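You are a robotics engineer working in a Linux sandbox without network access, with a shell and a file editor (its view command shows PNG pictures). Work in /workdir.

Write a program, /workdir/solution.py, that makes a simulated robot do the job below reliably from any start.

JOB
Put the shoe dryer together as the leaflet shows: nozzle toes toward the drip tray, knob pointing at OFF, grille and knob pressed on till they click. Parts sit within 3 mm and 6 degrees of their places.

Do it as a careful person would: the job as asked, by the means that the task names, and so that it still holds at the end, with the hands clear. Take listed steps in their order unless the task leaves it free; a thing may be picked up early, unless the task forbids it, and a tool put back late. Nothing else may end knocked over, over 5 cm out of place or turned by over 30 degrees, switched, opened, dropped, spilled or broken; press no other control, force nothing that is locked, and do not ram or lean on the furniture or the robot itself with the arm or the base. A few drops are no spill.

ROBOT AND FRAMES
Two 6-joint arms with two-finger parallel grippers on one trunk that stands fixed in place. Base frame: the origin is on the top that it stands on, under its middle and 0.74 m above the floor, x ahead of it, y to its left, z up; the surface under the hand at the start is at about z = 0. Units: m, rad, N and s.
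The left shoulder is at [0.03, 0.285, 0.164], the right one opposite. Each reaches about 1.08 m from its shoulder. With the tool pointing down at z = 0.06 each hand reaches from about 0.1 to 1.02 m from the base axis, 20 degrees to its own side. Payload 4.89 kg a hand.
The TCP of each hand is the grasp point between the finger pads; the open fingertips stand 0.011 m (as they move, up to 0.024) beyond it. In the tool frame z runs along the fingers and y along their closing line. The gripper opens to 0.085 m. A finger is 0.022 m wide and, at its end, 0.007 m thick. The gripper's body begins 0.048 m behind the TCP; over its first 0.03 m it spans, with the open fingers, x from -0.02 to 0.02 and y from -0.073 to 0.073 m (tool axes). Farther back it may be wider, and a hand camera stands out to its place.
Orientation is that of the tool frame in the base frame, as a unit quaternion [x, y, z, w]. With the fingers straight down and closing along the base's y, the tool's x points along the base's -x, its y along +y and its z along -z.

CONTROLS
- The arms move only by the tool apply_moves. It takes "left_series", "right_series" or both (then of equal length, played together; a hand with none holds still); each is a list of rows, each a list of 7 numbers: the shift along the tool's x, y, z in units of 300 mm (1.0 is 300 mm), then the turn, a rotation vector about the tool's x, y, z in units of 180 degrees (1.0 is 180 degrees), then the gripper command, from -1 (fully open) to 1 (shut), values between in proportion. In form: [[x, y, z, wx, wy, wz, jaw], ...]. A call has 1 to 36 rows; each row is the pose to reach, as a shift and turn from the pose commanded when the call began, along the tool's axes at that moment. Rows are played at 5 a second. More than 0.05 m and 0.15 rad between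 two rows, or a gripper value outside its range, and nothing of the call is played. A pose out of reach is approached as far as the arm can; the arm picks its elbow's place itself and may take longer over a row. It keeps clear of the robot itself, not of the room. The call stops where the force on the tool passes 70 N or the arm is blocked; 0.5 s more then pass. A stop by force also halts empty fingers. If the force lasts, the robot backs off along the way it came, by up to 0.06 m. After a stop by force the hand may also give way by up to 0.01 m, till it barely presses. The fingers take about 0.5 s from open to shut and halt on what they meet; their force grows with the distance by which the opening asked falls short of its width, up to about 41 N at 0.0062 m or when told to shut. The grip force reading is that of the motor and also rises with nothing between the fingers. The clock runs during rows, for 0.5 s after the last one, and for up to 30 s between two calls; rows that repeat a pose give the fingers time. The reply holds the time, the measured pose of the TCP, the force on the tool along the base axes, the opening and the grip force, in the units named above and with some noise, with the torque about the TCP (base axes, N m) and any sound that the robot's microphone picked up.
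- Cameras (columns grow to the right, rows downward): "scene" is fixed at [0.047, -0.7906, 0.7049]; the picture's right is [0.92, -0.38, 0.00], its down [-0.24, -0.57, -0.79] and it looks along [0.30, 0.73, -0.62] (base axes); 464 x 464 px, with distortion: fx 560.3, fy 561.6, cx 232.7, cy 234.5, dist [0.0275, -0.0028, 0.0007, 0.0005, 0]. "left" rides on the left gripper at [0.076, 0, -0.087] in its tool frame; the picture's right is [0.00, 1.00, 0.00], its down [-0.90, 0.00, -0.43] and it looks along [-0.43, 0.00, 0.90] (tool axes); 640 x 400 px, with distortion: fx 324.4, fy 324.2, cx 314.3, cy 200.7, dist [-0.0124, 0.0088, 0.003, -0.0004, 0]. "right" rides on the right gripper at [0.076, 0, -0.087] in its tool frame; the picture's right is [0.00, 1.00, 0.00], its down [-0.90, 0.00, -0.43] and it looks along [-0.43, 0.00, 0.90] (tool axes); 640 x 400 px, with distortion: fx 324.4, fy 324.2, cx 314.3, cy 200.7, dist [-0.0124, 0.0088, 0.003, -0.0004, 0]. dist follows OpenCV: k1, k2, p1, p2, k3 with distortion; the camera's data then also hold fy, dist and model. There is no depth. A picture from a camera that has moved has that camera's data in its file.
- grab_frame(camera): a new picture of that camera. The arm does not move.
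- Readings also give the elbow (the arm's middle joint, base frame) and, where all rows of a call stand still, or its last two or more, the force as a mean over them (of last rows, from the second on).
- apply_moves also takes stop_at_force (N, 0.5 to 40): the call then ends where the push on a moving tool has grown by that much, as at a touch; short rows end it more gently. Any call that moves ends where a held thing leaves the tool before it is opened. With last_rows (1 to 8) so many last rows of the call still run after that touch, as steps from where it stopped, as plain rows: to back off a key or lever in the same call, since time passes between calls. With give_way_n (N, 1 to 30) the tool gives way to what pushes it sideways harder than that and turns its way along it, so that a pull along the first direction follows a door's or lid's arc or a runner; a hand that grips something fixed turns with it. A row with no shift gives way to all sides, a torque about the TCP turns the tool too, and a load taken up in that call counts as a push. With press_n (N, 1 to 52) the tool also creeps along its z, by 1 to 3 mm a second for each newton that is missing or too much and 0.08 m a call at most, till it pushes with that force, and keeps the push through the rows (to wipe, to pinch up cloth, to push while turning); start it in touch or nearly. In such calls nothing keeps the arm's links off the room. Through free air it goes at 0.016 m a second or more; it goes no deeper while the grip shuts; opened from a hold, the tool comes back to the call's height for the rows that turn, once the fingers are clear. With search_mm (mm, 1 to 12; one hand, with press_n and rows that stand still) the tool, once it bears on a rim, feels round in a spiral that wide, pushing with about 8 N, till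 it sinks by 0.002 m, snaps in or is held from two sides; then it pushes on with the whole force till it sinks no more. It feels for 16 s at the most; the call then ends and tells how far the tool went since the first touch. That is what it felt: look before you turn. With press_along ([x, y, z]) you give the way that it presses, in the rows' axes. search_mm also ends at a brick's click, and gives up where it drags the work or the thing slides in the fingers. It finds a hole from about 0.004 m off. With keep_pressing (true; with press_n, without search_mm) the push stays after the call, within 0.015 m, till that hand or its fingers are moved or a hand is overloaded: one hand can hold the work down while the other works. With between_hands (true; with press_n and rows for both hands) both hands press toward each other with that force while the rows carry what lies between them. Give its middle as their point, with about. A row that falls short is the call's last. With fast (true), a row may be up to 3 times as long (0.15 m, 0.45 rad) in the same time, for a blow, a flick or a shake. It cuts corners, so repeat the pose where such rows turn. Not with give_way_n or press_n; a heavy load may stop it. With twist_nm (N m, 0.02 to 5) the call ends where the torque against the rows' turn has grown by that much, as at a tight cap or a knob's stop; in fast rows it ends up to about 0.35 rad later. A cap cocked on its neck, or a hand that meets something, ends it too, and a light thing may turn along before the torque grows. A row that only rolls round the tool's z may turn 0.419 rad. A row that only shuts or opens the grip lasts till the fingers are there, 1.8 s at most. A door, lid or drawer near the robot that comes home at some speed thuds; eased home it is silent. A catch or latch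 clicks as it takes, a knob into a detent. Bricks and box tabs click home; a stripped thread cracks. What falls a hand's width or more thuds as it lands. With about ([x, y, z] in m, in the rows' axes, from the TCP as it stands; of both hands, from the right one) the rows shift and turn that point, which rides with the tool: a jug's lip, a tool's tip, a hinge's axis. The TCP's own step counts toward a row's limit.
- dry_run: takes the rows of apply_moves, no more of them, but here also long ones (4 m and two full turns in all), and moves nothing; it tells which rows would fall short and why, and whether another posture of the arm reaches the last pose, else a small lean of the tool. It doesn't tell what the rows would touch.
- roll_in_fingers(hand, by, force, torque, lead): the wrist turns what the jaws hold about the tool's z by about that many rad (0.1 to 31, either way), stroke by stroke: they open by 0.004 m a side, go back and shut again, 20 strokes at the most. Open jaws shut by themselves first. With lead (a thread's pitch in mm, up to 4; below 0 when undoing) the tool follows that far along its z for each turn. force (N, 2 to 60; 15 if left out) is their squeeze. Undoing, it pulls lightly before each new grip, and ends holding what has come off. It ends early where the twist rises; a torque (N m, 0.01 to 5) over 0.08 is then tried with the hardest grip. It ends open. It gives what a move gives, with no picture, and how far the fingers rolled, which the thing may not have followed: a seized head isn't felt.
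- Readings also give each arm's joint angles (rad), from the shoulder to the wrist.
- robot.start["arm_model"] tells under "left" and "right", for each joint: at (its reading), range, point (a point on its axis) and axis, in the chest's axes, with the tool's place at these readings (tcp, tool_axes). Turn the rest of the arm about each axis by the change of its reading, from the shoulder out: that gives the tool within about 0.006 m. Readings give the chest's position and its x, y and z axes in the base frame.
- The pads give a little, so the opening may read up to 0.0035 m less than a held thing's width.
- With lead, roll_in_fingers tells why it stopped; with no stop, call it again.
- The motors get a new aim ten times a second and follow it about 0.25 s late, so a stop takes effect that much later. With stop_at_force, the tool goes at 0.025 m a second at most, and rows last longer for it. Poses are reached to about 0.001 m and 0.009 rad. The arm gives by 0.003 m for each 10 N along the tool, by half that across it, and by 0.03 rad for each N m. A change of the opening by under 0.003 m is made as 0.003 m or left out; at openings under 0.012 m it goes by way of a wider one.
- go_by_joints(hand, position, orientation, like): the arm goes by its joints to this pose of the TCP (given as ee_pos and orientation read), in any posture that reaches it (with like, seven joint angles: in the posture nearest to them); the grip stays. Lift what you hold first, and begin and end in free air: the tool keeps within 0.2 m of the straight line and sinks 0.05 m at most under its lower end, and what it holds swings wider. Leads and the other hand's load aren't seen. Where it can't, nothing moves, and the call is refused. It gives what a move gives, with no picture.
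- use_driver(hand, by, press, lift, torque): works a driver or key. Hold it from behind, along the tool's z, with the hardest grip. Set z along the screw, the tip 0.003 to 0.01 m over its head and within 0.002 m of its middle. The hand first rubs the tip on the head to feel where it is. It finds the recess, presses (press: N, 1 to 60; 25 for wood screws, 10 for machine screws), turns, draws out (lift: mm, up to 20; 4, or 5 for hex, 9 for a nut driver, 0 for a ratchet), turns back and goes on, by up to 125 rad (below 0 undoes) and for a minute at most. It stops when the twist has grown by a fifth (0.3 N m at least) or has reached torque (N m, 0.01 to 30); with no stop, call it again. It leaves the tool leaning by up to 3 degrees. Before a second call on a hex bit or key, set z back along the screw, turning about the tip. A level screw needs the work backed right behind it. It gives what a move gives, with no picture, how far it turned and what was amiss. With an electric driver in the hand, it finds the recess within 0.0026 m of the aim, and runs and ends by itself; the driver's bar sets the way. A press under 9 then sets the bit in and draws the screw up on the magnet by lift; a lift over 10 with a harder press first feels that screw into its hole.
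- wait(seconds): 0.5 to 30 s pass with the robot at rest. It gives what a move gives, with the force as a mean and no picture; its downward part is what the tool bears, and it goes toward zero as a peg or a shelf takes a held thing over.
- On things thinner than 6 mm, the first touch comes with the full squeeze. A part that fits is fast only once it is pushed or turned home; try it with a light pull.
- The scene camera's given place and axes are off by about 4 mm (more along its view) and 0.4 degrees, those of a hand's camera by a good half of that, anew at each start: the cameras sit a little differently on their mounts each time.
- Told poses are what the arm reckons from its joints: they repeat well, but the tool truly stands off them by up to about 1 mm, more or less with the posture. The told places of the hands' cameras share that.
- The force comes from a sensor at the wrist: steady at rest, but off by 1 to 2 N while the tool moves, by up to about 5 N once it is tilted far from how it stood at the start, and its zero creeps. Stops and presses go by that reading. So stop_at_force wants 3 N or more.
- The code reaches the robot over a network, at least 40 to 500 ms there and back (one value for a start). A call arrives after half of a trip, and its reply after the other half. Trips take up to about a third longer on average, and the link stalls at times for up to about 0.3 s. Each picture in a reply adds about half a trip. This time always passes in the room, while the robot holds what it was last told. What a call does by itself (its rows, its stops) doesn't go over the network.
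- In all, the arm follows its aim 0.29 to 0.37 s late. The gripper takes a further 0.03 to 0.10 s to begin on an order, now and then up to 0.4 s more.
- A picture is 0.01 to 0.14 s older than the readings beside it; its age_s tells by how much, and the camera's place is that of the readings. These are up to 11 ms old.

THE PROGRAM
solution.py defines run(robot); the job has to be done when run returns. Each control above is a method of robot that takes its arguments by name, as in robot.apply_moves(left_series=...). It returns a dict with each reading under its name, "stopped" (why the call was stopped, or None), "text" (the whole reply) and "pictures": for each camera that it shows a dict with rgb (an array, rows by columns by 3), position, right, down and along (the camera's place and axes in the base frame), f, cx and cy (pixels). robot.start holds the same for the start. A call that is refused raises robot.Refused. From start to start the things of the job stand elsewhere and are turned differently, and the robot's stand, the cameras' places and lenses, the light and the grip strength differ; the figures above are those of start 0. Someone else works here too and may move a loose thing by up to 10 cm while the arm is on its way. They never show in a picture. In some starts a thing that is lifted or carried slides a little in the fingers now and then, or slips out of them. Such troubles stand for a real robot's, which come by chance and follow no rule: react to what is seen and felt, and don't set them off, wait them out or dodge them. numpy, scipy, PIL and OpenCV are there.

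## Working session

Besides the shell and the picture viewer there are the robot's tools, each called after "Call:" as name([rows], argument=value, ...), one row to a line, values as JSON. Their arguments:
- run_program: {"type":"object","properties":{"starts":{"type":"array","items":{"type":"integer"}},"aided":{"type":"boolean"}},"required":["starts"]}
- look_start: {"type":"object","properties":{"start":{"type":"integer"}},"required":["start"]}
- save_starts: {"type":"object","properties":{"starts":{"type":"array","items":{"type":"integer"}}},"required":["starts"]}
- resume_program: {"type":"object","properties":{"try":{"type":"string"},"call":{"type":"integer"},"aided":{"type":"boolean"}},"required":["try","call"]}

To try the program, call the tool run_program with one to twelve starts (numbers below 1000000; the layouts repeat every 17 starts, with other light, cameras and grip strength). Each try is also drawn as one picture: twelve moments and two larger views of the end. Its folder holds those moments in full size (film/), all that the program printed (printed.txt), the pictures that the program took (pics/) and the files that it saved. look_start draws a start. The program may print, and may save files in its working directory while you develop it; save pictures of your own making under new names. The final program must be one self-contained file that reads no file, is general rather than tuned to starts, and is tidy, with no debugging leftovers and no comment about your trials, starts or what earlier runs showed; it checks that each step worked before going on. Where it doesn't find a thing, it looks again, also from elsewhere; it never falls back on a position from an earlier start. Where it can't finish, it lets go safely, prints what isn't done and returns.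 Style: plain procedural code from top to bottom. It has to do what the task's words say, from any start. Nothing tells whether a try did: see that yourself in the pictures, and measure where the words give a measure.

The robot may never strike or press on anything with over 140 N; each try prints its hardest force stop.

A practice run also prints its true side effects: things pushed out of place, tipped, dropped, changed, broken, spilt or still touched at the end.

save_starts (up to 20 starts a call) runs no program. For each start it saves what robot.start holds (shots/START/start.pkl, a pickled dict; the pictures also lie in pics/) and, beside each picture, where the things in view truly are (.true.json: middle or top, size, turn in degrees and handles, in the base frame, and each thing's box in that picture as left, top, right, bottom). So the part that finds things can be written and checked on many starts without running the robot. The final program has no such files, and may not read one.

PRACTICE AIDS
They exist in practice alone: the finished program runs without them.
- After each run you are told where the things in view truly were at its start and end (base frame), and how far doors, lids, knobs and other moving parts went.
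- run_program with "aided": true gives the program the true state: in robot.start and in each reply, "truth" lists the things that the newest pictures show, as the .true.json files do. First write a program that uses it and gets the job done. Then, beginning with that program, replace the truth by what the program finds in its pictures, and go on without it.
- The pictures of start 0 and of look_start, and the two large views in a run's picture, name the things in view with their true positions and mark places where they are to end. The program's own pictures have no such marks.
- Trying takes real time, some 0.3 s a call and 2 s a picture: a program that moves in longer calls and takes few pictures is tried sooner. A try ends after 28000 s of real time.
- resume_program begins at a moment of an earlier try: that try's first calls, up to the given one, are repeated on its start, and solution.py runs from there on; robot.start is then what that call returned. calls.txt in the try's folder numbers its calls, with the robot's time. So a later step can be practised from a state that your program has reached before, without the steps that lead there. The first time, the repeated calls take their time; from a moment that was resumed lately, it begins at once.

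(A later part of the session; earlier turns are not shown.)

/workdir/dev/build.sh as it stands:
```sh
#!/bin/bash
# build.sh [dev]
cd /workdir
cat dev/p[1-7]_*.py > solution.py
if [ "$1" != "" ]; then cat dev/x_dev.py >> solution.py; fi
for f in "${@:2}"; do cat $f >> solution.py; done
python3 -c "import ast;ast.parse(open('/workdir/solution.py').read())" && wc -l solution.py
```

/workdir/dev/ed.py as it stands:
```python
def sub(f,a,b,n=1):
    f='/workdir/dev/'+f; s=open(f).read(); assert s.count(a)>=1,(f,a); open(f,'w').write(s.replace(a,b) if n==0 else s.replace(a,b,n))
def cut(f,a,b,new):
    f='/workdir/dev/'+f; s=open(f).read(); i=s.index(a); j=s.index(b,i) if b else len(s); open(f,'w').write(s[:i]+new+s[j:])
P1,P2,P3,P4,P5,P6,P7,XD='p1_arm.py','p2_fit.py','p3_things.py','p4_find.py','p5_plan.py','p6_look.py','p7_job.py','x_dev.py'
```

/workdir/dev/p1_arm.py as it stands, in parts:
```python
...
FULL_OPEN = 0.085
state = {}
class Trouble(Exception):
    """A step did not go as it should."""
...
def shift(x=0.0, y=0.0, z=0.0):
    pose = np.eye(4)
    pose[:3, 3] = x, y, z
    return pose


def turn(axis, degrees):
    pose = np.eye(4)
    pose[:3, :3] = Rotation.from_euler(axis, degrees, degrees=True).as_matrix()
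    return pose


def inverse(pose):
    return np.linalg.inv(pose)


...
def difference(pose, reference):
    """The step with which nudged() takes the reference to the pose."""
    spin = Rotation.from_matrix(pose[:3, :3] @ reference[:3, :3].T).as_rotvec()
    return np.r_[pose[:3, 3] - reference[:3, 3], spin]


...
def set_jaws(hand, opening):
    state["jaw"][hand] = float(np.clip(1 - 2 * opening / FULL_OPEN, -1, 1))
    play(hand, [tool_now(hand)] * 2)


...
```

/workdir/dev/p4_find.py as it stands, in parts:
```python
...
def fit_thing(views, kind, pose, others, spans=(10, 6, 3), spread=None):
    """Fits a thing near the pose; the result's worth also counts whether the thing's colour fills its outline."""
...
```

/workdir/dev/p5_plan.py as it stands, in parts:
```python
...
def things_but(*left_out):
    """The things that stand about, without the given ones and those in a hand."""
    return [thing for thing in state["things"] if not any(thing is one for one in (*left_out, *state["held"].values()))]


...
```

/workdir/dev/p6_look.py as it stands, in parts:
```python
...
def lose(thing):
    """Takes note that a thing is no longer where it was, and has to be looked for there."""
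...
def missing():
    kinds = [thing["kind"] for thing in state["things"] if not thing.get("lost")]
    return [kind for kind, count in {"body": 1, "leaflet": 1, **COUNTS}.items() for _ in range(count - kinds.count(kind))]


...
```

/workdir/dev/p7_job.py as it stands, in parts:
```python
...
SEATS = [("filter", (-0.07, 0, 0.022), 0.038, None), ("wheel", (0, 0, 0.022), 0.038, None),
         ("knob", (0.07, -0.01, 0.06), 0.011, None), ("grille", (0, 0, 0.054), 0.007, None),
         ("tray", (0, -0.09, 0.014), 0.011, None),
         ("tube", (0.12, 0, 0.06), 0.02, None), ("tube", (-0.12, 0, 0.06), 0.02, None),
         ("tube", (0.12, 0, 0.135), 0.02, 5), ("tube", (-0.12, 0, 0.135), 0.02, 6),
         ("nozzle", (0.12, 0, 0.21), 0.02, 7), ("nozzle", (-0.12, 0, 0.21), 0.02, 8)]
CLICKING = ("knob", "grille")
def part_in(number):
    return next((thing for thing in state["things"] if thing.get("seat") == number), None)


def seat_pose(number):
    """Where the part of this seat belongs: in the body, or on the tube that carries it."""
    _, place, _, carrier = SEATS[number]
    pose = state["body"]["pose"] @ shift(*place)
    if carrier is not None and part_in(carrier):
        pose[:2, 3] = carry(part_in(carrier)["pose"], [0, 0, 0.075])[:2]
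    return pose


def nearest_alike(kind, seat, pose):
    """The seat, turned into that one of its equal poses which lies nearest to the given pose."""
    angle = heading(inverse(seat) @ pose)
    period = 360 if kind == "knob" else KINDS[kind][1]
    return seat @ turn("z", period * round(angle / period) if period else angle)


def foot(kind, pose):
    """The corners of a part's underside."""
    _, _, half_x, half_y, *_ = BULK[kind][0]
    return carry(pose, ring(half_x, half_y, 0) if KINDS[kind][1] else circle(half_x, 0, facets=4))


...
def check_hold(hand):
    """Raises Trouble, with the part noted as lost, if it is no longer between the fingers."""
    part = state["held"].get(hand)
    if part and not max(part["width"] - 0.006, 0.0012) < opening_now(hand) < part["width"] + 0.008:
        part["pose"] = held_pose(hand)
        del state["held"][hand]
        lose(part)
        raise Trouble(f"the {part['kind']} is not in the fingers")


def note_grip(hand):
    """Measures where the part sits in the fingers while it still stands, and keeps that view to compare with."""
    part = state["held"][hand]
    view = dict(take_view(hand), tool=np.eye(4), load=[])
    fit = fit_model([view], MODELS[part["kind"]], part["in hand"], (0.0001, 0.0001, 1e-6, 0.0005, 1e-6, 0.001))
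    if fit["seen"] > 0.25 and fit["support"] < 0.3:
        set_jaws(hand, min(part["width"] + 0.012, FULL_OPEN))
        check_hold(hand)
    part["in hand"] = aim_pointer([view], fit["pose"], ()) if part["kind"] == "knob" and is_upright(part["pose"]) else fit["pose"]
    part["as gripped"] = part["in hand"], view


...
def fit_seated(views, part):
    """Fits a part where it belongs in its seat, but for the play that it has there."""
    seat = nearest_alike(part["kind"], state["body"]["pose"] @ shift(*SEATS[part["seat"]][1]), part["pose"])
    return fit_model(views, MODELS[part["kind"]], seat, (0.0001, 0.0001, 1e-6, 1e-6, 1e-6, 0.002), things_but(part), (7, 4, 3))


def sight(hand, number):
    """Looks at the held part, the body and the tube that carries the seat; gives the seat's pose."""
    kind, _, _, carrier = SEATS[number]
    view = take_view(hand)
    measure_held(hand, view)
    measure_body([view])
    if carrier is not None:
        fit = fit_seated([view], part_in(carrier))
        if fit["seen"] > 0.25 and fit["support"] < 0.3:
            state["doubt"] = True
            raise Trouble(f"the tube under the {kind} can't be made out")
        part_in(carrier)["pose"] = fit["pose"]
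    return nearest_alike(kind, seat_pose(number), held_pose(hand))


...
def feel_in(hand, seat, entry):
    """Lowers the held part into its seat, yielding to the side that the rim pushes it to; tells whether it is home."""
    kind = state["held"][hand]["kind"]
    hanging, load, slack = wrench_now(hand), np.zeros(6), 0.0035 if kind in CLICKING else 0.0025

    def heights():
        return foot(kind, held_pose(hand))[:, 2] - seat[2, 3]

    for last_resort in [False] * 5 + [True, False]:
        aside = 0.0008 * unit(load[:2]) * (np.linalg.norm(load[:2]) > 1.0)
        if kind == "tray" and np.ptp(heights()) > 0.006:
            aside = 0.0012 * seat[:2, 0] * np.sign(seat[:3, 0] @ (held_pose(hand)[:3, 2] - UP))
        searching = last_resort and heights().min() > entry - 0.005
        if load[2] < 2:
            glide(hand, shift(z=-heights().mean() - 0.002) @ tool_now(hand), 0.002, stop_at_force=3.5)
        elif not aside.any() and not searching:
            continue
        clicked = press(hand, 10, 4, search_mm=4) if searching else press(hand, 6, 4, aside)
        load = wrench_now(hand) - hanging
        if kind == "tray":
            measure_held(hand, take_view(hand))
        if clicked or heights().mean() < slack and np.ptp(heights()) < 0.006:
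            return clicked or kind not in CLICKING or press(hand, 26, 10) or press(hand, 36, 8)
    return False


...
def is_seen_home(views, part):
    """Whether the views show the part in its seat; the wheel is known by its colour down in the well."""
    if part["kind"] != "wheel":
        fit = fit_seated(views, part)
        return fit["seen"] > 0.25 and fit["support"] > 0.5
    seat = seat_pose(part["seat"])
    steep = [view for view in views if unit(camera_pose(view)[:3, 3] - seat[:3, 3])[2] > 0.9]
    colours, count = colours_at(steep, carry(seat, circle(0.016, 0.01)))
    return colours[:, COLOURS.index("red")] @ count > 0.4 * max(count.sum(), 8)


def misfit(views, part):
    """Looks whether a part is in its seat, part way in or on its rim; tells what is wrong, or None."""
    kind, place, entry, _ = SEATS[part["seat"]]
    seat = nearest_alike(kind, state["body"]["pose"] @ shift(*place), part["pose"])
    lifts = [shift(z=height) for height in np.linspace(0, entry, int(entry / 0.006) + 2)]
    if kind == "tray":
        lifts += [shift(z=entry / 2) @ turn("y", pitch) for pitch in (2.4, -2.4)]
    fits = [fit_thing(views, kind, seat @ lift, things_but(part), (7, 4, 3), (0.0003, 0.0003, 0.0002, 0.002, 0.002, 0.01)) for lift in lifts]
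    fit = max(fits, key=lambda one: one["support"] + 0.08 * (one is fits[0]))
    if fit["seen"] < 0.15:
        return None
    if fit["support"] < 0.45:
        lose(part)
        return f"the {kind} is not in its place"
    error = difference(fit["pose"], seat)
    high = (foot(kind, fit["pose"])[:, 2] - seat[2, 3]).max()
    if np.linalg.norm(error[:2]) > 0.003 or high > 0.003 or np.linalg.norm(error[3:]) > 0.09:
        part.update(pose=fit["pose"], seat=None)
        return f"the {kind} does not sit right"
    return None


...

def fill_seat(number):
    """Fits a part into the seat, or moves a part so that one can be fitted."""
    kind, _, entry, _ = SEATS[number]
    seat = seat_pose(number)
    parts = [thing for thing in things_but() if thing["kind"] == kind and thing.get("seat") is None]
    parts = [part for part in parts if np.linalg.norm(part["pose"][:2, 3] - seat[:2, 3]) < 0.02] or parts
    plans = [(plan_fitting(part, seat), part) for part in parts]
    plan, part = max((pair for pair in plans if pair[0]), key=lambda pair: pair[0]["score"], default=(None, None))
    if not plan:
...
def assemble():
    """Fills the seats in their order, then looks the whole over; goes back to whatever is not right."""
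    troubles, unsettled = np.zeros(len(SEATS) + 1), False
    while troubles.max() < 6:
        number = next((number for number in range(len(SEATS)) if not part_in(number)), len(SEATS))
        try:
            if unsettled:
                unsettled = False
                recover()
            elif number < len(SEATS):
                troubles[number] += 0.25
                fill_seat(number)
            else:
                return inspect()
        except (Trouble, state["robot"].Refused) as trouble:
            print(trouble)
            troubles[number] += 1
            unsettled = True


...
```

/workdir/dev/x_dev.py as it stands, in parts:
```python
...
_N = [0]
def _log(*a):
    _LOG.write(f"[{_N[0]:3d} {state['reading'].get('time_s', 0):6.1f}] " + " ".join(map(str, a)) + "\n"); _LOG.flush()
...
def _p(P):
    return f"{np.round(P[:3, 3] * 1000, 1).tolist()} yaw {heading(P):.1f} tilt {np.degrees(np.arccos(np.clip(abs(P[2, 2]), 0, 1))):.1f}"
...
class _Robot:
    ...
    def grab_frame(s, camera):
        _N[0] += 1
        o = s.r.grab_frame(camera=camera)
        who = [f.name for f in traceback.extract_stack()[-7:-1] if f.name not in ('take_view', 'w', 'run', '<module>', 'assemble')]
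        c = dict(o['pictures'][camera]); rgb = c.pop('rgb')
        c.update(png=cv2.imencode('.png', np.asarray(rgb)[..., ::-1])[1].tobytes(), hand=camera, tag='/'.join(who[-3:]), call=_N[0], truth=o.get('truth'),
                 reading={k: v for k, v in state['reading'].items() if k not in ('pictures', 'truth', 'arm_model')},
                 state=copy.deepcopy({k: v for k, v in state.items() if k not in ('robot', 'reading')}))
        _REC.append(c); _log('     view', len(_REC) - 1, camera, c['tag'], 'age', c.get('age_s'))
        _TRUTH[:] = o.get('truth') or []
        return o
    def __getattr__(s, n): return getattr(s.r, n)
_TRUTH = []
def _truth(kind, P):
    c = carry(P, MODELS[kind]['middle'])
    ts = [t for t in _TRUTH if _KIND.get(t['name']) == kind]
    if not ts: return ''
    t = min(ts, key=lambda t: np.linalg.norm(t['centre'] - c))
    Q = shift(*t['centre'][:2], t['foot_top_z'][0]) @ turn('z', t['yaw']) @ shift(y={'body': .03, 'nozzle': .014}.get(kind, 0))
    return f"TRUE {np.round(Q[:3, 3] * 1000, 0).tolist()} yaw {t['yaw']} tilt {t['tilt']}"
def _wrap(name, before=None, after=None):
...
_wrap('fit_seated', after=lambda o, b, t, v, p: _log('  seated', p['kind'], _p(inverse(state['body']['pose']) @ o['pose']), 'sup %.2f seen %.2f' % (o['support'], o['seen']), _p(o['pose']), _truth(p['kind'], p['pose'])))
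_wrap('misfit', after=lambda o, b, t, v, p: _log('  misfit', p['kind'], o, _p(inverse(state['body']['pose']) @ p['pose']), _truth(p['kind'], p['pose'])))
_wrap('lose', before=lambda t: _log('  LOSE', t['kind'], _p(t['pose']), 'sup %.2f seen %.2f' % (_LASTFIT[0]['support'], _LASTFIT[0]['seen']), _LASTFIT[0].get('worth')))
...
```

```bash
cd /workdir && python3 - <<'E'
exec(open('dev/ed.py').read())
sub(XD,'''state=copy.deepcopy({k: v for k, v in state.items() if k not in ('robot', 'reading')}))''',
 '''state=copy.deepcopy({k: v for k, v in state.items() if k not in ('robot', 'reading')},
                                     {id(t['as gripped'][1]): None for t in state['things'] + list(state['held'].values()) if 'as gripped' in t}))''')
sub(XD,"    def __getattr__(s, n)","""    def dry_run(s, **k):
        _N[0] += 1
        o = s.r.dry_run(**k)
        if 'short' in o['text']: _log('     DRY', o['text'][:300])
        return o
    def __getattr__(s, n)""")
sub(XD,"_wrap('misfit', after=lambda o, b, t, v, p: _log('  misfit', p['kind'], o, _p(inverse(state['body']['pose']) @ p['pose']), _truth(p['kind'], p['pose'])))",
 "_wrap('fit_at_seat', after=lambda o, b, t, v, k, n, p: _log('  at seat', k, n, o['home'], 'sup %.2f seen %.2f worth %.2f' % (o['support'], o['seen'], o['worth']), _p(inverse(state['body']['pose']) @ o['pose']), _truth(k, o['pose'])))")
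sub(P7,'fit["seen"] > 0.25 and fit["support"] < 0.3:\n        set_jaws','fit["seen"] > 0.25 and fit["support"] < 0.15:\n        set_jaws')
sub(P7,'''    del state["held"][hand]
    set_jaws(hand, min(part["width"] + 0.012, FULL_OPEN))
    start''','''    del state["held"][hand], part["as gripped"]
    set_jaws(hand, min(part["width"] + 0.012, FULL_OPEN))
    start''')
sub(P7,'''        fit = fit_seated([view], part_in(carrier))
        if fit["seen"] > 0.25 and fit["support"] < 0.3:
            state["doubt"] = True
            raise Trouble(f"the tube under the {kind} can't be made out")
        part_in(carrier)["pose"] = fit["pose"]
''','''        part_in(carrier)["pose"] = fit_seated([view], part_in(carrier))["pose"]
''')
sub(P7,'''        if clicked or heights().mean() < slack and''','''        if heights().mean() < -0.007:
            state["doubt"] = True
            raise Trouble(f"nothing bears the {kind} in its place")
        if clicked or heights().mean() < slack and''')
sub(P7,'fit["support"] > 0.5\n','fit["support"] > 0.45\n')
cut(P7,'def misfit(','def fill_seat(','''def fit_at_seat(views, kind, number, near):
    """Fits a part in its seat, part way in and on its rim; the best fit also tells whether the part is home."""
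    _, place, entry, _ = SEATS[number]
    seat = nearest_alike(kind, state["body"]["pose"] @ shift(*place), near)
    lifts = [shift(z=height) for height in np.linspace(0, entry, int(entry / 0.006) + 2)]
    if kind == "tray":
        lifts += [shift(z=entry / 2) @ turn("y", pitch) for pitch in (2.4, -2.4)]
    fits = [fit_thing(views, kind, seat @ lift, things_but(part_in(number)), (7, 4, 3), (0.0003, 0.0003, 0.0002, 0.002, 0.002, 0.01))
            for lift in lifts]
    fit = max(fits, key=lambda one: one["support"] + 0.08 * (one is fits[0]))
    error = difference(fit["pose"], seat)
    high = (foot(kind, fit["pose"])[:, 2] - seat[2, 3]).max()
    return dict(fit, home=np.linalg.norm(error[:2]) < 0.003 and high < 0.003 and np.linalg.norm(error[3:]) < 0.09)


def misfit(views, part):
    """Looks whether a part sits right; if not, takes note of that and tells what is wrong."""
    fit = fit_at_seat(views, part["kind"], part["seat"], part["pose"])
    if fit["seen"] > 0.15 and fit["support"] < 0.4:
        lose(part)
        return f"the {part['kind']} is not in its place"
    if fit["seen"] > 0.15 and not fit["home"]:
        part.update(pose=fit["pose"], seat=None)
        return f"the {part['kind']} does not sit right"
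    return None


def find_in_seat(views):
    """Looks whether a missing part has fallen into the seat that is next in turn, or onto it."""
    number = next_seat()
    if number == len(SEATS) or SEATS[number][0] not in missing():
        return
    kind = SEATS[number][0]
    part = {"kind": kind, "pose": seat_pose(number), "seat": number, "worth": 1}
    if kind == "wheel":
        there = is_seen_home(views, part)
    else:
        fit = fit_at_seat(views, kind, number, part["pose"])
        part.update(pose=fit["pose"], seat=number if fit["home"] and kind not in CLICKING else None)
        there = fit["worth"] > 0.6
    if there:
        state["things"].append(part)


''')
sub(P7,'''def seat_pose(number):''','''def next_seat():
    return next((number for number in range(len(SEATS)) if not part_in(number)), len(SEATS))


def seat_pose(number):''')
sub(P7,"        number = next((number for number in range(len(SEATS)) if not part_in(number)), len(SEATS))\n","        number = next_seat()\n")
E
bash dev/build.sh dev; df -h /workdir | tail -1; du -sh runs; rm -f runs/013_*/rec.pkl
```

```text
1995 solution.py
/dev/vda        252G  6.3G   75G   8% /
4.2G	runs
```

Call:
run_program(starts=[34,35,36,37,38,41,43,44,45,46,47,48], aided=true)

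```text
start 34: the program ran to its end; ended at 749 s after 359 calls; force stops 0; side effects: none; picture: runs/018_start34/film.png
truly, at the start (base frame, m): dryer body middle [0.316, -0.023, 0.04], turned -87.0 degrees; charcoal filter middle [0.459, 0.239, 0.027], turned 162.0 degrees; drip tray middle [0.409, 0.37, 0.011], turned 1.0 degrees; air tube middle [0.07, 0.117, 0.048], turned -124.0 degrees; air tube middle [0.353, 0.224, 0.048], turned -170.0 degrees; air tube middle [0.47, -0.117, 0.048], turned 15.0 degrees; shoe nozzle middle [0.47, -0.211, 0.049], turned 27.0 degrees; shoe nozzle middle [0.414, -0.324, 0.049], turned -156.0 degrees; fan grille middle [0.205, -0.334, 0.012], turned -172.0 degrees; timer knob middle [0.441, -0.432, 0.01], turned -141.0 degrees; dryer leaflet middle [0.617, -0.047, 0.133], turned -90.0 degrees
truly, at the end (base frame, m): dryer body middle [0.316, -0.023, 0.04], turned -87.0 degrees; fan wheel middle [0.346, -0.022, 0.036], turned 115.0 degrees; charcoal filter middle [0.342, 0.049, 0.049], turned 93.0 degrees; drip tray middle [0.257, -0.026, 0.025], turned 93.0 degrees; air tube middle [0.34, 0.099, 0.183], turned 93.0 degrees; air tube middle [0.351, -0.141, 0.183], turned -88.0 degrees; air tube middle [0.351, -0.141, 0.108], turned -88.0 degrees; air tube middle [0.34, 0.099, 0.108], turned 93.0 degrees; shoe nozzle middle [0.326, 0.098, 0.259], turned -87.0 degrees; shoe nozzle middle [0.337, -0.142, 0.259], turned -87.0 degrees; fan grille middle [0.346, -0.021, 0.066], turned -141.0 degrees; timer knob middle [0.339, -0.092, 0.07], turned -89.0 degrees
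[520] the tube is not in the fingers
[749] The shoe dryer is put together.
pecks {'filter': 1, 'wheel': 1, 'knob': 1, 'grille': 1, 'tray': 1, 'tube': 5, 'nozzle': 2} views 85 calls 359 real 1016 cpu 50

start 35: the program ran to its end; ended at 667 s after 336 calls; force stops 0; side effects: none; picture: runs/018_start35/film.png
truly, at the start (base frame, m): dryer body middle [0.283, 0.043, 0.04], turned -88.0 degrees; fan wheel middle [0.097, -0.133, 0.014], turned 9.0 degrees; charcoal filter middle [0.177, 0.339, 0.027], turned 3.0 degrees; drip tray middle [0.29, 0.404, 0.011], turned -68.0 degrees; air tube middle [0.459, 0.058, 0.048], turned -26.0 degrees; air tube middle [0.455, 0.24, 0.048], turned -24.0 degrees; air tube middle [0.479, -0.102, 0.048], turned 149.0 degrees; air tube middle [0.452, 0.397, 0.048], turned -168.0 degrees; shoe nozzle middle [0.397, -0.197, 0.049], turned 136.0 degrees; shoe nozzle middle [0.36, -0.345, 0.049], turned -37.0 degrees; fan grille middle [0.127, -0.254, 0.012], turned -125.0 degrees; timer knob middle [0.2, -0.381, 0.01], turned -4.0 degrees; dryer leaflet middle [0.617, 0.053, 0.133], turned -90.0 degrees
truly, at the end (base frame, m): dryer body middle [0.283, 0.043, 0.04], turned -88.0 degrees; fan wheel middle [0.313, 0.044, 0.036], turned -16.0 degrees; charcoal filter middle [0.311, 0.114, 0.049], turned -88.0 degrees; drip tray middle [0.224, 0.041, 0.025], turned -88.0 degrees; air tube middle [0.31, 0.164, 0.108], turned -88.0 degrees; air tube middle [0.316, -0.076, 0.183], turned -88.0 degrees; air tube middle [0.316, -0.076, 0.108], turned 91.0 degrees; air tube middle [0.31, 0.164, 0.183], turned 92.0 degrees; shoe nozzle middle [0.296, 0.164, 0.259], turned -89.0 degrees; shoe nozzle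 middle [0.302, -0.076, 0.259], turned -88.0 degrees; fan grille middle [0.313, 0.044, 0.066], turned -94.0 degrees; timer knob middle [0.305, -0.027, 0.07], turned -88.0 degrees; dryer leaflet middle [0.617, 0.053, 0.133], turned -90.0 degrees
[667] The shoe dryer is put together.
pecks {'filter': 1, 'wheel': 1, 'knob': 1, 'grille': 1, 'tray': 1, 'tube': 4, 'nozzle': 2} views 80 calls 336 real 892 cpu 35

start 36: the program ran to its end; ended at 846 s after 377 calls; force stops 0; side effects: none; picture: runs/018_start36/film.png
truly, at the start (base frame, m): dryer body middle [0.304, -0.052, 0.04], turned -91.0 degrees; fan wheel middle [0.483, -0.354, 0.014], turned -7.0 degrees; charcoal filter middle [0.536, 0.232, 0.027], turned -128.0 degrees; drip tray middle [0.259, 0.277, 0.011], turned -77.0 degrees; air tube middle [0.354, 0.402, 0.048], turned -94.0 degrees; air tube middle [0.366, 0.327, 0.048], turned 113.0 degrees; air tube middle [0.15, 0.322, 0.048], turned 80.0 degrees; air tube middle [0.544, 0.306, 0.048], turned 0.0 degrees; shoe nozzle middle [0.328, -0.332, 0.049], turned 133.0 degrees; dryer leaflet middle [0.564, -0.061, 0.133], turned -91.0 degrees
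truly, at the end (base frame, m): dryer body middle [0.304, -0.052, 0.04], turned -91.0 degrees; fan wheel middle [0.334, -0.052, 0.036], turned 53.0 degrees; charcoal filter middle [0.335, 0.018, 0.049], turned -91.0 degrees; drip tray middle [0.245, -0.05, 0.025], turned -91.0 degrees; air tube middle [0.332, -0.172, 0.183], turned -91.0 degrees; air tube middle [0.337, 0.068, 0.108], turned 89.0 degrees; air tube middle [0.337, 0.068, 0.183], turned -91.0 degrees; air tube middle [0.332, -0.172, 0.108], turned -91.0 degrees; shoe nozzle middle [0.318, -0.172, 0.259], turned -92.0 degrees; shoe nozzle middle [0.319, 0.068, 0.263], turned -91.0 degrees; fan grille middle [0.334, -0.052, 0.066], turned 37.0 degrees; timer knob middle [0.323, -0.122, 0.07], turned -91.0 degrees
[846] The shoe dryer is put together.
pecks {'filter': 1, 'wheel': 1, 'knob': 1, 'grille': 1, 'tray': 1, 'tube': 4, 'nozzle': 3} views 84 calls 377 real 1084 cpu 28

start 37: the program ran to its end; ended at 923 s after 520 calls; force stops 0; side effects: none; picture: runs/018_start37/film.png
truly, at the start (base frame, m): dryer body middle [0.283, -0.074, 0.04], turned -95.0 degrees; fan wheel middle [0.075, -0.283, 0.014], turned -157.0 degrees; charcoal filter middle [0.432, 0.142, 0.027], turned 175.0 degrees; drip tray middle [0.107, 0.201, 0.011], turned -101.0 degrees; air tube middle [0.492, 0.274, 0.048], turned -7.0 degrees; air tube middle [0.44, 0.01, 0.048], turned -159.0 degrees; air tube middle [0.373, 0.295, 0.048], turned -148.0 degrees; air tube middle [0.387, 0.221, 0.048], turned -86.0 degrees; shoe nozzle middle [0.448, -0.259, 0.049], turned -42.0 degrees; shoe nozzle middle [0.401, -0.438, 0.049], turned 0.0 degrees; fan grille middle [0.273, -0.361, 0.012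], turned 62.0 degrees; timer knob middle [0.177, -0.371, 0.01], turned -44.0 degrees; dryer leaflet middle [0.617, -0.047, 0.133], turned -90.0 degrees
truly, at the end (base frame, m): dryer body middle [0.283, -0.074, 0.04], turned -95.0 degrees; fan wheel middle [0.313, -0.077, 0.036], turned 81.0 degrees; charcoal filter middle [0.32, -0.008, 0.049], turned -95.0 degrees; drip tray middle [0.224, -0.069, 0.025], turned 85.0 degrees; air tube middle [0.324, 0.043, 0.108], turned -95.0 degrees; air tube middle [0.303, -0.197, 0.108], turned 85.0 degrees; air tube middle [0.303, -0.197, 0.183], turned 85.0 degrees; air tube middle [0.324, 0.043, 0.183], turned 85.0 degrees; shoe nozzle middle [0.289, -0.195, 0.259], turned -95.0 degrees; shoe nozzle middle [0.31, 0.044, 0.259], turned -95.0 degrees; fan grille middle [0.313, -0.077, 0.066], turned 83.0 degrees; timer knob middle [0.297, -0.146, 0.07], turned -95.0 degrees
[213] no way to the knob
[512] the tube has swung in the fingers
[532] the tube has moved
[556] the right arm was stopped on its way: stopped in row 5 (right hand): the held thing left the tool; the commanded pose is now the measured one
[556] the tube is not in the fingers
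[696] nothing bears the nozzle in its place
[816] nothing bears the nozzle in its place
[923] The shoe dryer is put together.
pecks {'filter': 1, 'wheel': 1, 'knob': 1, 'grille': 1, 'tray': 3, 'tube': 4, 'nozzle': 5} views 114 calls 520 real 1269 cpu 42

start 38: the program ran to its end; ended at 920 s after 480 calls; force stops 0; side effects: none; picture: runs/018_start38/film.png
truly, at the start (base frame, m): dryer body middle [0.303, -0.047, 0.04], turned -90.0 degrees; fan wheel middle [0.156, -0.148, 0.014], turned -155.0 degrees; charcoal filter middle [0.185, 0.382, 0.027], turned 90.0 degrees; drip tray middle [0.202, 0.211, 0.011], turned 25.0 degrees; air tube middle [0.371, 0.333, 0.048], turned -13.0 degrees; air tube middle [0.447, -0.038, 0.048], turned -162.0 degrees; air tube middle [0.439, 0.098, 0.048], turned -44.0 degrees; air tube middle [0.445, 0.23, 0.048], turned 115.0 degrees; shoe nozzle middle [0.438, -0.3, 0.049], turned 85.0 degrees; shoe nozzle middle [0.444, -0.405, 0.049], turned -66.0 degrees; fan grille middle [0.229, -0.417, 0.012], turned 170.0 degrees; timer knob middle [0.427, -0.521, 0.01], turned 45.0 degrees; dryer leaflet middle [0.617, -0.047, 0.133], turned -90.0 degrees
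truly, at the end (base frame, m): dryer body middle [0.303, -0.047, 0.04], turned -90.0 degrees; fan wheel middle [0.333, -0.047, 0.036], turned -123.0 degrees; charcoal filter middle [0.333, 0.023, 0.049], turned -90.0 degrees; drip tray middle [0.244, -0.047, 0.025], turned 90.0 degrees; air tube middle [0.333, -0.167, 0.183], turned -90.0 degrees; air tube middle [0.333, -0.167, 0.108], turned 90.0 degrees; air tube middle [0.333, 0.073, 0.183], turned -90.0 degrees; air tube middle [0.333, 0.073, 0.108], turned 90.0 degrees; shoe nozzle middle [0.319, 0.073, 0.259], turned -90.0 degrees; shoe nozzle middle [0.319, -0.167, 0.259], turned -90.0 degrees; fan grille middle [0.333, -0.047, 0.066], turned -160.0 degrees; timer knob middle [0.323, -0.117, 0.07], turned -91.0 degrees
[418] the tube is not in the fingers
[920] The shoe dryer is put together.
pecks {'filter': 1, 'wheel': 1, 'knob': 1, 'grille': 1, 'tray': 3, 'tube': 5, 'nozzle': 2} views 119 calls 480 real 1224 cpu 66

start 41: the program ran to its end; ended at 628 s after 357 calls; force stops 0; side effects: none; picture: runs/018_start41/film.png
truly, at the start (base frame, m): dryer body middle [0.303, -0.047, 0.04], turned -90.0 degrees; fan wheel middle [0.196, -0.301, 0.014], turned -175.0 degrees; charcoal filter middle [0.508, 0.206, 0.027], turned 95.0 degrees; drip tray middle [0.113, 0.125, 0.011], turned 85.0 degrees; air tube middle [0.455, -0.06, 0.048], turned -83.0 degrees; air tube middle [0.405, 0.177, 0.048], turned 88.0 degrees; air tube middle [0.257, 0.294, 0.048], turned 75.0 degrees; air tube middle [0.429, 0.252, 0.048], turned 28.0 degrees; shoe nozzle middle [0.388, -0.284, 0.049], turned -119.0 degrees; shoe nozzle middle [0.362, -0.438, 0.049], turned 151.0 degrees; fan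 grille middle [0.202, -0.408, 0.012], turned -168.0 degrees; timer knob middle [0.244, -0.507, 0.01], turned 72.0 degrees; dryer leaflet middle [0.611, -0.074, 0.133], turned -86.0 degrees; shoe lace packet middle [0.381, -0.81, 0.011], turned -86.0 degrees; shoe cream jar middle [0.296, -0.815, 0.019], turned -90.0 degrees
truly, at the end (base frame, m): dryer body middle [0.303, -0.047, 0.04], turned -90.0 degrees; fan wheel middle [0.333, -0.047, 0.036], turned -146.0 degrees; charcoal filter middle [0.333, 0.023, 0.049], turned 90.0 degrees; drip tray middle [0.244, -0.048, 0.025], turned -90.0 degrees; air tube middle [0.333, -0.167, 0.108], turned -90.0 degrees; air tube middle [0.332, -0.167, 0.183], turned 90.0 degrees; air tube middle [0.333, 0.072, 0.183], turned 90.0 degrees; air tube middle [0.333, 0.073, 0.108], turned 90.0 degrees; shoe nozzle middle [0.318, -0.167, 0.259], turned -89.0 degrees; shoe nozzle middle [0.319, 0.072, 0.259], turned -90.0 degrees; fan grille middle [0.333, -0.047, 0.066], turned -163.0 degrees; timer knob middle [0.323, -0.117, 0.07], turned -90.0 degrees
[628] The shoe dryer is put together.
pecks {'filter': 1, 'wheel': 1, 'knob': 1, 'grille': 1, 'tray': 2, 'tube': 4, 'nozzle': 2} views 83 calls 357 real 869 cpu 35

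start 43: the program ran to its end; ended at 737 s after 361 calls; force stops 0; side effects: none; picture: runs/018_start43/film.png
truly, at the start (base frame, m): dryer body middle [0.25, 0.051, 0.04], turned -92.0 degrees; fan wheel middle [-0.025, -0.131, 0.014], turned 0.0 degrees; charcoal filter middle [0.025, 0.202, 0.027], turned 76.0 degrees; drip tray middle [0.184, 0.375, 0.011], turned -90.0 degrees; air tube middle [0.269, 0.552, 0.048], turned 146.0 degrees; air tube middle [0.448, 0.334, 0.048], turned -101.0 degrees; air tube middle [0.436, 0.419, 0.048], turned 144.0 degrees; shoe nozzle middle [0.287, -0.189, 0.049], turned 37.0 degrees; shoe nozzle middle [0.434, -0.303, 0.049], turned 40.0 degrees; fan grille middle [0.199, -0.317, 0.012], turned -31.0 degrees; timer knob middle [0.293, -0.308, 0.01], turned -41.0 degrees; dryer leaflet middle [0.509, 0.046, 0.133], turned -104.0 degrees
truly, at the end (base frame, m): dryer body middle [0.25, 0.051, 0.04], turned -92.0 degrees; fan wheel middle [0.28, 0.05, 0.036], turned -30.0 degrees; charcoal filter middle [0.281, 0.12, 0.049], turned -92.0 degrees; drip tray middle [0.19, 0.053, 0.025], turned 88.0 degrees; air tube middle [0.284, 0.17, 0.183], turned 88.0 degrees; air tube middle [0.276, -0.07, 0.183], turned -92.0 degrees; air tube middle [0.283, 0.17, 0.108], turned -92.0 degrees; air tube middle [0.276, -0.07, 0.108], turned 88.0 degrees; shoe nozzle middle [0.269, 0.17, 0.259], turned -92.0 degrees; shoe nozzle middle [0.263, -0.07, 0.259], turned -92.0 degrees; fan grille middle [0.28, 0.05, 0.066], turned -6.0 degrees; timer knob middle [0.268, -0.02, 0.07], turned -91.0 degrees; dryer leaflet middle [0.509, 0.046, 0.133], turned -104.0 degrees
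[225] the wheel is not in the fingers
[736] The shoe dryer is put together.
pecks {'filter': 1, 'wheel': 1, 'knob': 1, 'grille': 1, 'tray': 101, 'tube': 5, 'nozzle': 2} views 86 calls 361 real 949 cpu 34

start 44: the program ran to its end; ended at 624 s after 378 calls; force stops 0; side effects: none; picture: runs/018_start44/film.png
truly, at the start (base frame, m): dryer body middle [0.31, -0.045, 0.04], turned -93.0 degrees; fan wheel middle [0.136, -0.205, 0.014], turned -94.0 degrees; charcoal filter middle [0.473, 0.161, 0.027], turned -19.0 degrees; drip tray middle [0.131, 0.266, 0.011], turned 1.0 degrees; air tube middle [0.457, 0.034, 0.048], turned -138.0 degrees; air tube middle [0.13, -0.049, 0.048], turned 166.0 degrees; air tube middle [0.162, 0.115, 0.048], turned -26.0 degrees; air tube middle [0.379, 0.356, 0.048], turned -54.0 degrees; shoe nozzle middle [0.416, -0.287, 0.049], turned -140.0 degrees; shoe nozzle middle [0.339, -0.414, 0.049], turned -40.0 degrees; fan grille middle [0.199, -0.34, 0.012], turned 33.0 degrees; timer knob middle [0.403, -0.511, 0.01], turned -134.0 degrees; dryer leaflet middle [0.617, -0.076, 0.133], turned -89.0 degrees
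truly, at the end (base frame, m): dryer body middle [0.309, -0.041, 0.04], turned -92.0 degrees; fan wheel middle [0.339, -0.042, 0.036], turned -70.0 degrees; charcoal filter middle [0.341, 0.028, 0.049], turned -92.0 degrees; drip tray middle [0.25, -0.038, 0.025], turned -92.0 degrees; air tube middle [0.344, 0.078, 0.108], turned -92.0 degrees; air tube middle [0.343, 0.078, 0.183], turned -92.0 degrees; air tube middle [0.334, -0.162, 0.108], turned -92.0 degrees; air tube middle [0.334, -0.162, 0.183], turned -92.0 degrees; shoe nozzle middle [0.32, -0.161, 0.259], turned -92.0 degrees; shoe nozzle middle [0.329, 0.079, 0.259], turned -92.0 degrees; fan grille middle [0.339, -0.042, 0.066], turned 57.0 degrees; timer knob middle [0.326, -0.111, 0.07], turned -92.0 degrees
[277] the tray can't be made out in the fingers
[624] The shoe dryer is put together.
pecks {'filter': 1, 'wheel': 1, 'knob': 1, 'grille': 1, 'tray': 111, 'tube': 4, 'nozzle': 2} views 96 calls 378 real 863 cpu 32

start 45: the program ran to its end; ended at 1054 s after 517 calls; force stops 0; side effects: none; picture: runs/018_start45/film.png
truly, at the start (base frame, m): dryer body middle [0.282, -0.067, 0.04], turned 90.0 degrees; charcoal filter middle [0.059, 0.257, 0.027], turned -1.0 degrees; drip tray middle [0.233, 0.263, 0.011], turned -90.0 degrees; air tube middle [0.442, 0.341, 0.048], turned 157.0 degrees; air tube middle [0.137, 0.12, 0.048], turned -57.0 degrees; air tube middle [0.442, -0.014, 0.048], turned -5.0 degrees; air tube middle [0.382, 0.249, 0.048], turned -35.0 degrees; shoe nozzle middle [0.368, -0.284, 0.049], turned -66.0 degrees; shoe nozzle middle [0.489, -0.332, 0.049], turned -172.0 degrees; fan grille middle [0.18, -0.355, 0.012], turned -11.0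 degrees; timer knob middle [0.277, -0.382, 0.01], turned 30.0 degrees; dryer leaflet middle [0.616, -0.036, 0.133], turned -91.0 degrees
truly, at the end (base frame, m): dryer body middle [0.282, -0.066, 0.04], turned 90.0 degrees; fan wheel middle [0.252, -0.067, 0.036], turned 19.0 degrees; charcoal filter middle [0.251, -0.136, 0.049], turned -91.0 degrees; drip tray middle [0.341, -0.066, 0.025], turned -90.0 degrees; air tube middle [0.251, -0.186, 0.183], turned 90.0 degrees; air tube middle [0.251, -0.186, 0.108], turned -90.0 degrees; air tube middle [0.252, 0.054, 0.108], turned -90.0 degrees; air tube middle [0.252, 0.054, 0.183], turned -90.0 degrees; shoe nozzle middle [0.265, -0.186, 0.259], turned 90.0 degrees; shoe nozzle middle [0.266, 0.054, 0.259], turned 90.0 degrees; fan grille middle [0.252, -0.066, 0.066], turned 166.0 degrees; timer knob middle [0.262, 0.004, 0.07], turned 90.0 degrees
[338] no way to the grille
[712] nothing bears the nozzle in its place
[764] the nozzle is not where it was
[844] the right arm was stopped on its way: stopped in row 9 (right hand): the held thing left the tool; the commanded pose is now the measured one
[844] the nozzle is not in the fingers
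[943] the nozzle is not where it was
[1054] The shoe dryer is put together.
pecks {'filter': 1, 'wheel': 1, 'knob': 1, 'grille': 1, 'tray': 2, 'tube': 4, 'nozzle': 3} views 111 calls 517 real 1413 cpu 50

start 46: the program ran to its end; ended at 706 s after 363 calls; force stops 0; side effects: none; picture: runs/018_start46/film.png
truly, at the start (base frame, m): dryer body middle [0.272, 0.085, 0.04], turned -89.0 degrees; fan wheel middle [0.082, -0.091, 0.014], turned -163.0 degrees; charcoal filter middle [0.144, 0.242, 0.007], turned 75.0 degrees; drip tray middle [0.216, 0.401, 0.011], turned -95.0 degrees; air tube middle [0.056, 0.182, 0.048], turned 88.0 degrees; air tube middle [0.331, 0.516, 0.048], turned 169.0 degrees; air tube middle [0.413, 0.095, 0.048], turned -74.0 degrees; air tube middle [0.405, 0.334, 0.048], turned 29.0 degrees; shoe nozzle middle [0.209, -0.143, 0.049], turned -87.0 degrees; shoe nozzle middle [0.319, -0.292, 0.049], turned 135.0 degrees; fan grille middle [0.15, -0.282, 0.012], turned 139.0 degrees; timer knob middle [0.414, -0.31, 0.01], turned -62.0 degrees; dryer leaflet middle [0.565, 0.114, 0.133], turned -91.0 degrees
truly, at the end (base frame, m): dryer body middle [0.272, 0.085, 0.04], turned -89.0 degrees; fan wheel middle [0.301, 0.085, 0.036], turned 107.0 degrees; charcoal filter middle [0.3, 0.156, 0.049], turned -89.0 degrees; drip tray middle [0.212, 0.084, 0.025], turned 91.0 degrees; air tube middle [0.298, 0.205, 0.183], turned 91.0 degrees; air tube middle [0.304, -0.035, 0.183], turned 91.0 degrees; air tube middle [0.304, -0.035, 0.108], turned -89.0 degrees; air tube middle [0.299, 0.205, 0.108], turned 91.0 degrees; shoe nozzle middle [0.291, -0.036, 0.259], turned -88.0 degrees; shoe nozzle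 middle [0.284, 0.205, 0.259], turned -90.0 degrees; fan grille middle [0.302, 0.085, 0.066], turned 176.0 degrees; timer knob middle [0.293, 0.015, 0.07], turned -89.0 degrees; dryer leaflet middle [0.565, 0.114, 0.133], turned -91.0 degrees
[706] The shoe dryer is put together.
pecks {'filter': 3, 'wheel': 1, 'knob': 1, 'grille': 1, 'tray': 1, 'tube': 4, 'nozzle': 2} views 82 calls 363 real 919 cpu 30

start 47: the program ran to its end; ended at 555 s after 321 calls; force stops 0; side effects: none; picture: runs/018_start47/film.png
truly, at the start (base frame, m): dryer body middle [0.303, 0.053, 0.04], turned -90.0 degrees; fan wheel middle [0.128, -0.19, 0.014], turned 26.0 degrees; charcoal filter middle [0.49, 0.371, 0.027], turned 102.0 degrees; drip tray middle [0.238, 0.417, 0.011], turned -100.0 degrees; air tube middle [0.438, 0.03, 0.048], turned -170.0 degrees; air tube middle [0.355, 0.309, 0.048], turned -111.0 degrees; air tube middle [0.445, 0.289, 0.048], turned 100.0 degrees; air tube middle [0.449, 0.501, 0.048], turned 138.0 degrees; shoe nozzle middle [0.426, -0.198, 0.049], turned 50.0 degrees; shoe nozzle middle [0.389, -0.386, 0.049], turned 88.0 degrees; fan grille middle [0.259, -0.184, 0.012], turned -80.0 degrees; dryer leaflet middle [0.589, 0.016, 0.133], turned -91.0 degrees
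truly, at the end (base frame, m): dryer body middle [0.303, 0.053, 0.04], turned -90.0 degrees; fan wheel middle [0.333, 0.053, 0.036], turned 53.0 degrees; charcoal filter middle [0.334, 0.123, 0.049], turned 90.0 degrees; drip tray middle [0.243, 0.053, 0.025], turned 90.0 degrees; air tube middle [0.333, -0.067, 0.183], turned -90.0 degrees; air tube middle [0.333, 0.173, 0.108], turned -90.0 degrees; air tube middle [0.333, -0.067, 0.108], turned 90.0 degrees; air tube middle [0.332, 0.173, 0.183], turned 91.0 degrees; shoe nozzle middle [0.319, -0.067, 0.259], turned -89.0 degrees; shoe nozzle middle [0.318, 0.173, 0.259], turned -89.0 degrees; fan grille middle [0.333, 0.053, 0.066], turned -55.0 degrees; timer knob middle [0.323, -0.017, 0.07], turned -90.0 degrees; dryer leaflet middle [0.589, 0.016, 0.133], turned -91.0 degrees
[555] The shoe dryer is put together.
pecks {'filter': 2, 'wheel': 1, 'knob': 1, 'grille': 1, 'tray': 1, 'tube': 4, 'nozzle': 2} views 78 calls 321 real 766 cpu 36

start 48: the program ran to its end; ended at 629 s after 345 calls; force stops 0; side effects: none; picture: runs/018_start48/film.png
truly, at the start (base frame, m): dryer body middle [0.32, -0.059, 0.04], turned -89.0 degrees; fan wheel middle [0.137, -0.127, 0.014], turned -87.0 degrees; charcoal filter middle [0.319, 0.175, 0.027], turned -166.0 degrees; drip tray middle [0.197, 0.286, 0.011], turned -98.0 degrees; air tube middle [0.143, 0.106, 0.048], turned 78.0 degrees; air tube middle [0.448, 0.183, 0.048], turned 113.0 degrees; air tube middle [0.297, 0.366, 0.048], turned 42.0 degrees; air tube middle [0.465, 0.022, 0.048], turned 58.0 degrees; shoe nozzle middle [0.379, -0.283, 0.049], turned 163.0 degrees; shoe nozzle middle [0.471, -0.394, 0.049], turned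 50.0 degrees; fan grille middle [0.195, -0.365, 0.012], turned -99.0 degrees; timer knob middle [0.26, -0.456, 0.01], turned -64.0 degrees; dryer leaflet middle [0.617, -0.037, 0.133], turned -88.0 degrees
truly, at the end (base frame, m): dryer body middle [0.32, -0.059, 0.04], turned -89.0 degrees; fan wheel middle [0.35, -0.059, 0.036], turned -58.0 degrees; charcoal filter middle [0.348, 0.012, 0.049], turned 91.0 degrees; drip tray middle [0.26, -0.06, 0.025], turned -88.0 degrees; air tube middle [0.353, -0.179, 0.183], turned 91.0 degrees; air tube middle [0.347, 0.062, 0.108], turned 91.0 degrees; air tube middle [0.347, 0.062, 0.183], turned -88.0 degrees; air tube middle [0.353, -0.178, 0.108], turned 91.0 degrees; shoe nozzle middle [0.333, 0.062, 0.259], turned -89.0 degrees; shoe nozzle middle [0.339, -0.178, 0.259], turned -89.0 degrees; fan grille middle [0.35, -0.058, 0.066], turned 58.0 degrees; timer knob middle [0.342, -0.129, 0.07], turned -88.0 degrees
[266] no way to the grille
[272] no way to the grille
[629] The shoe dryer is put together.
pecks {'filter': 1, 'wheel': 1, 'knob': 1, 'grille': 1, 'tray': 1, 'tube': 4, 'nozzle': 2} views 80 calls 345 real 837 cpu 31
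```

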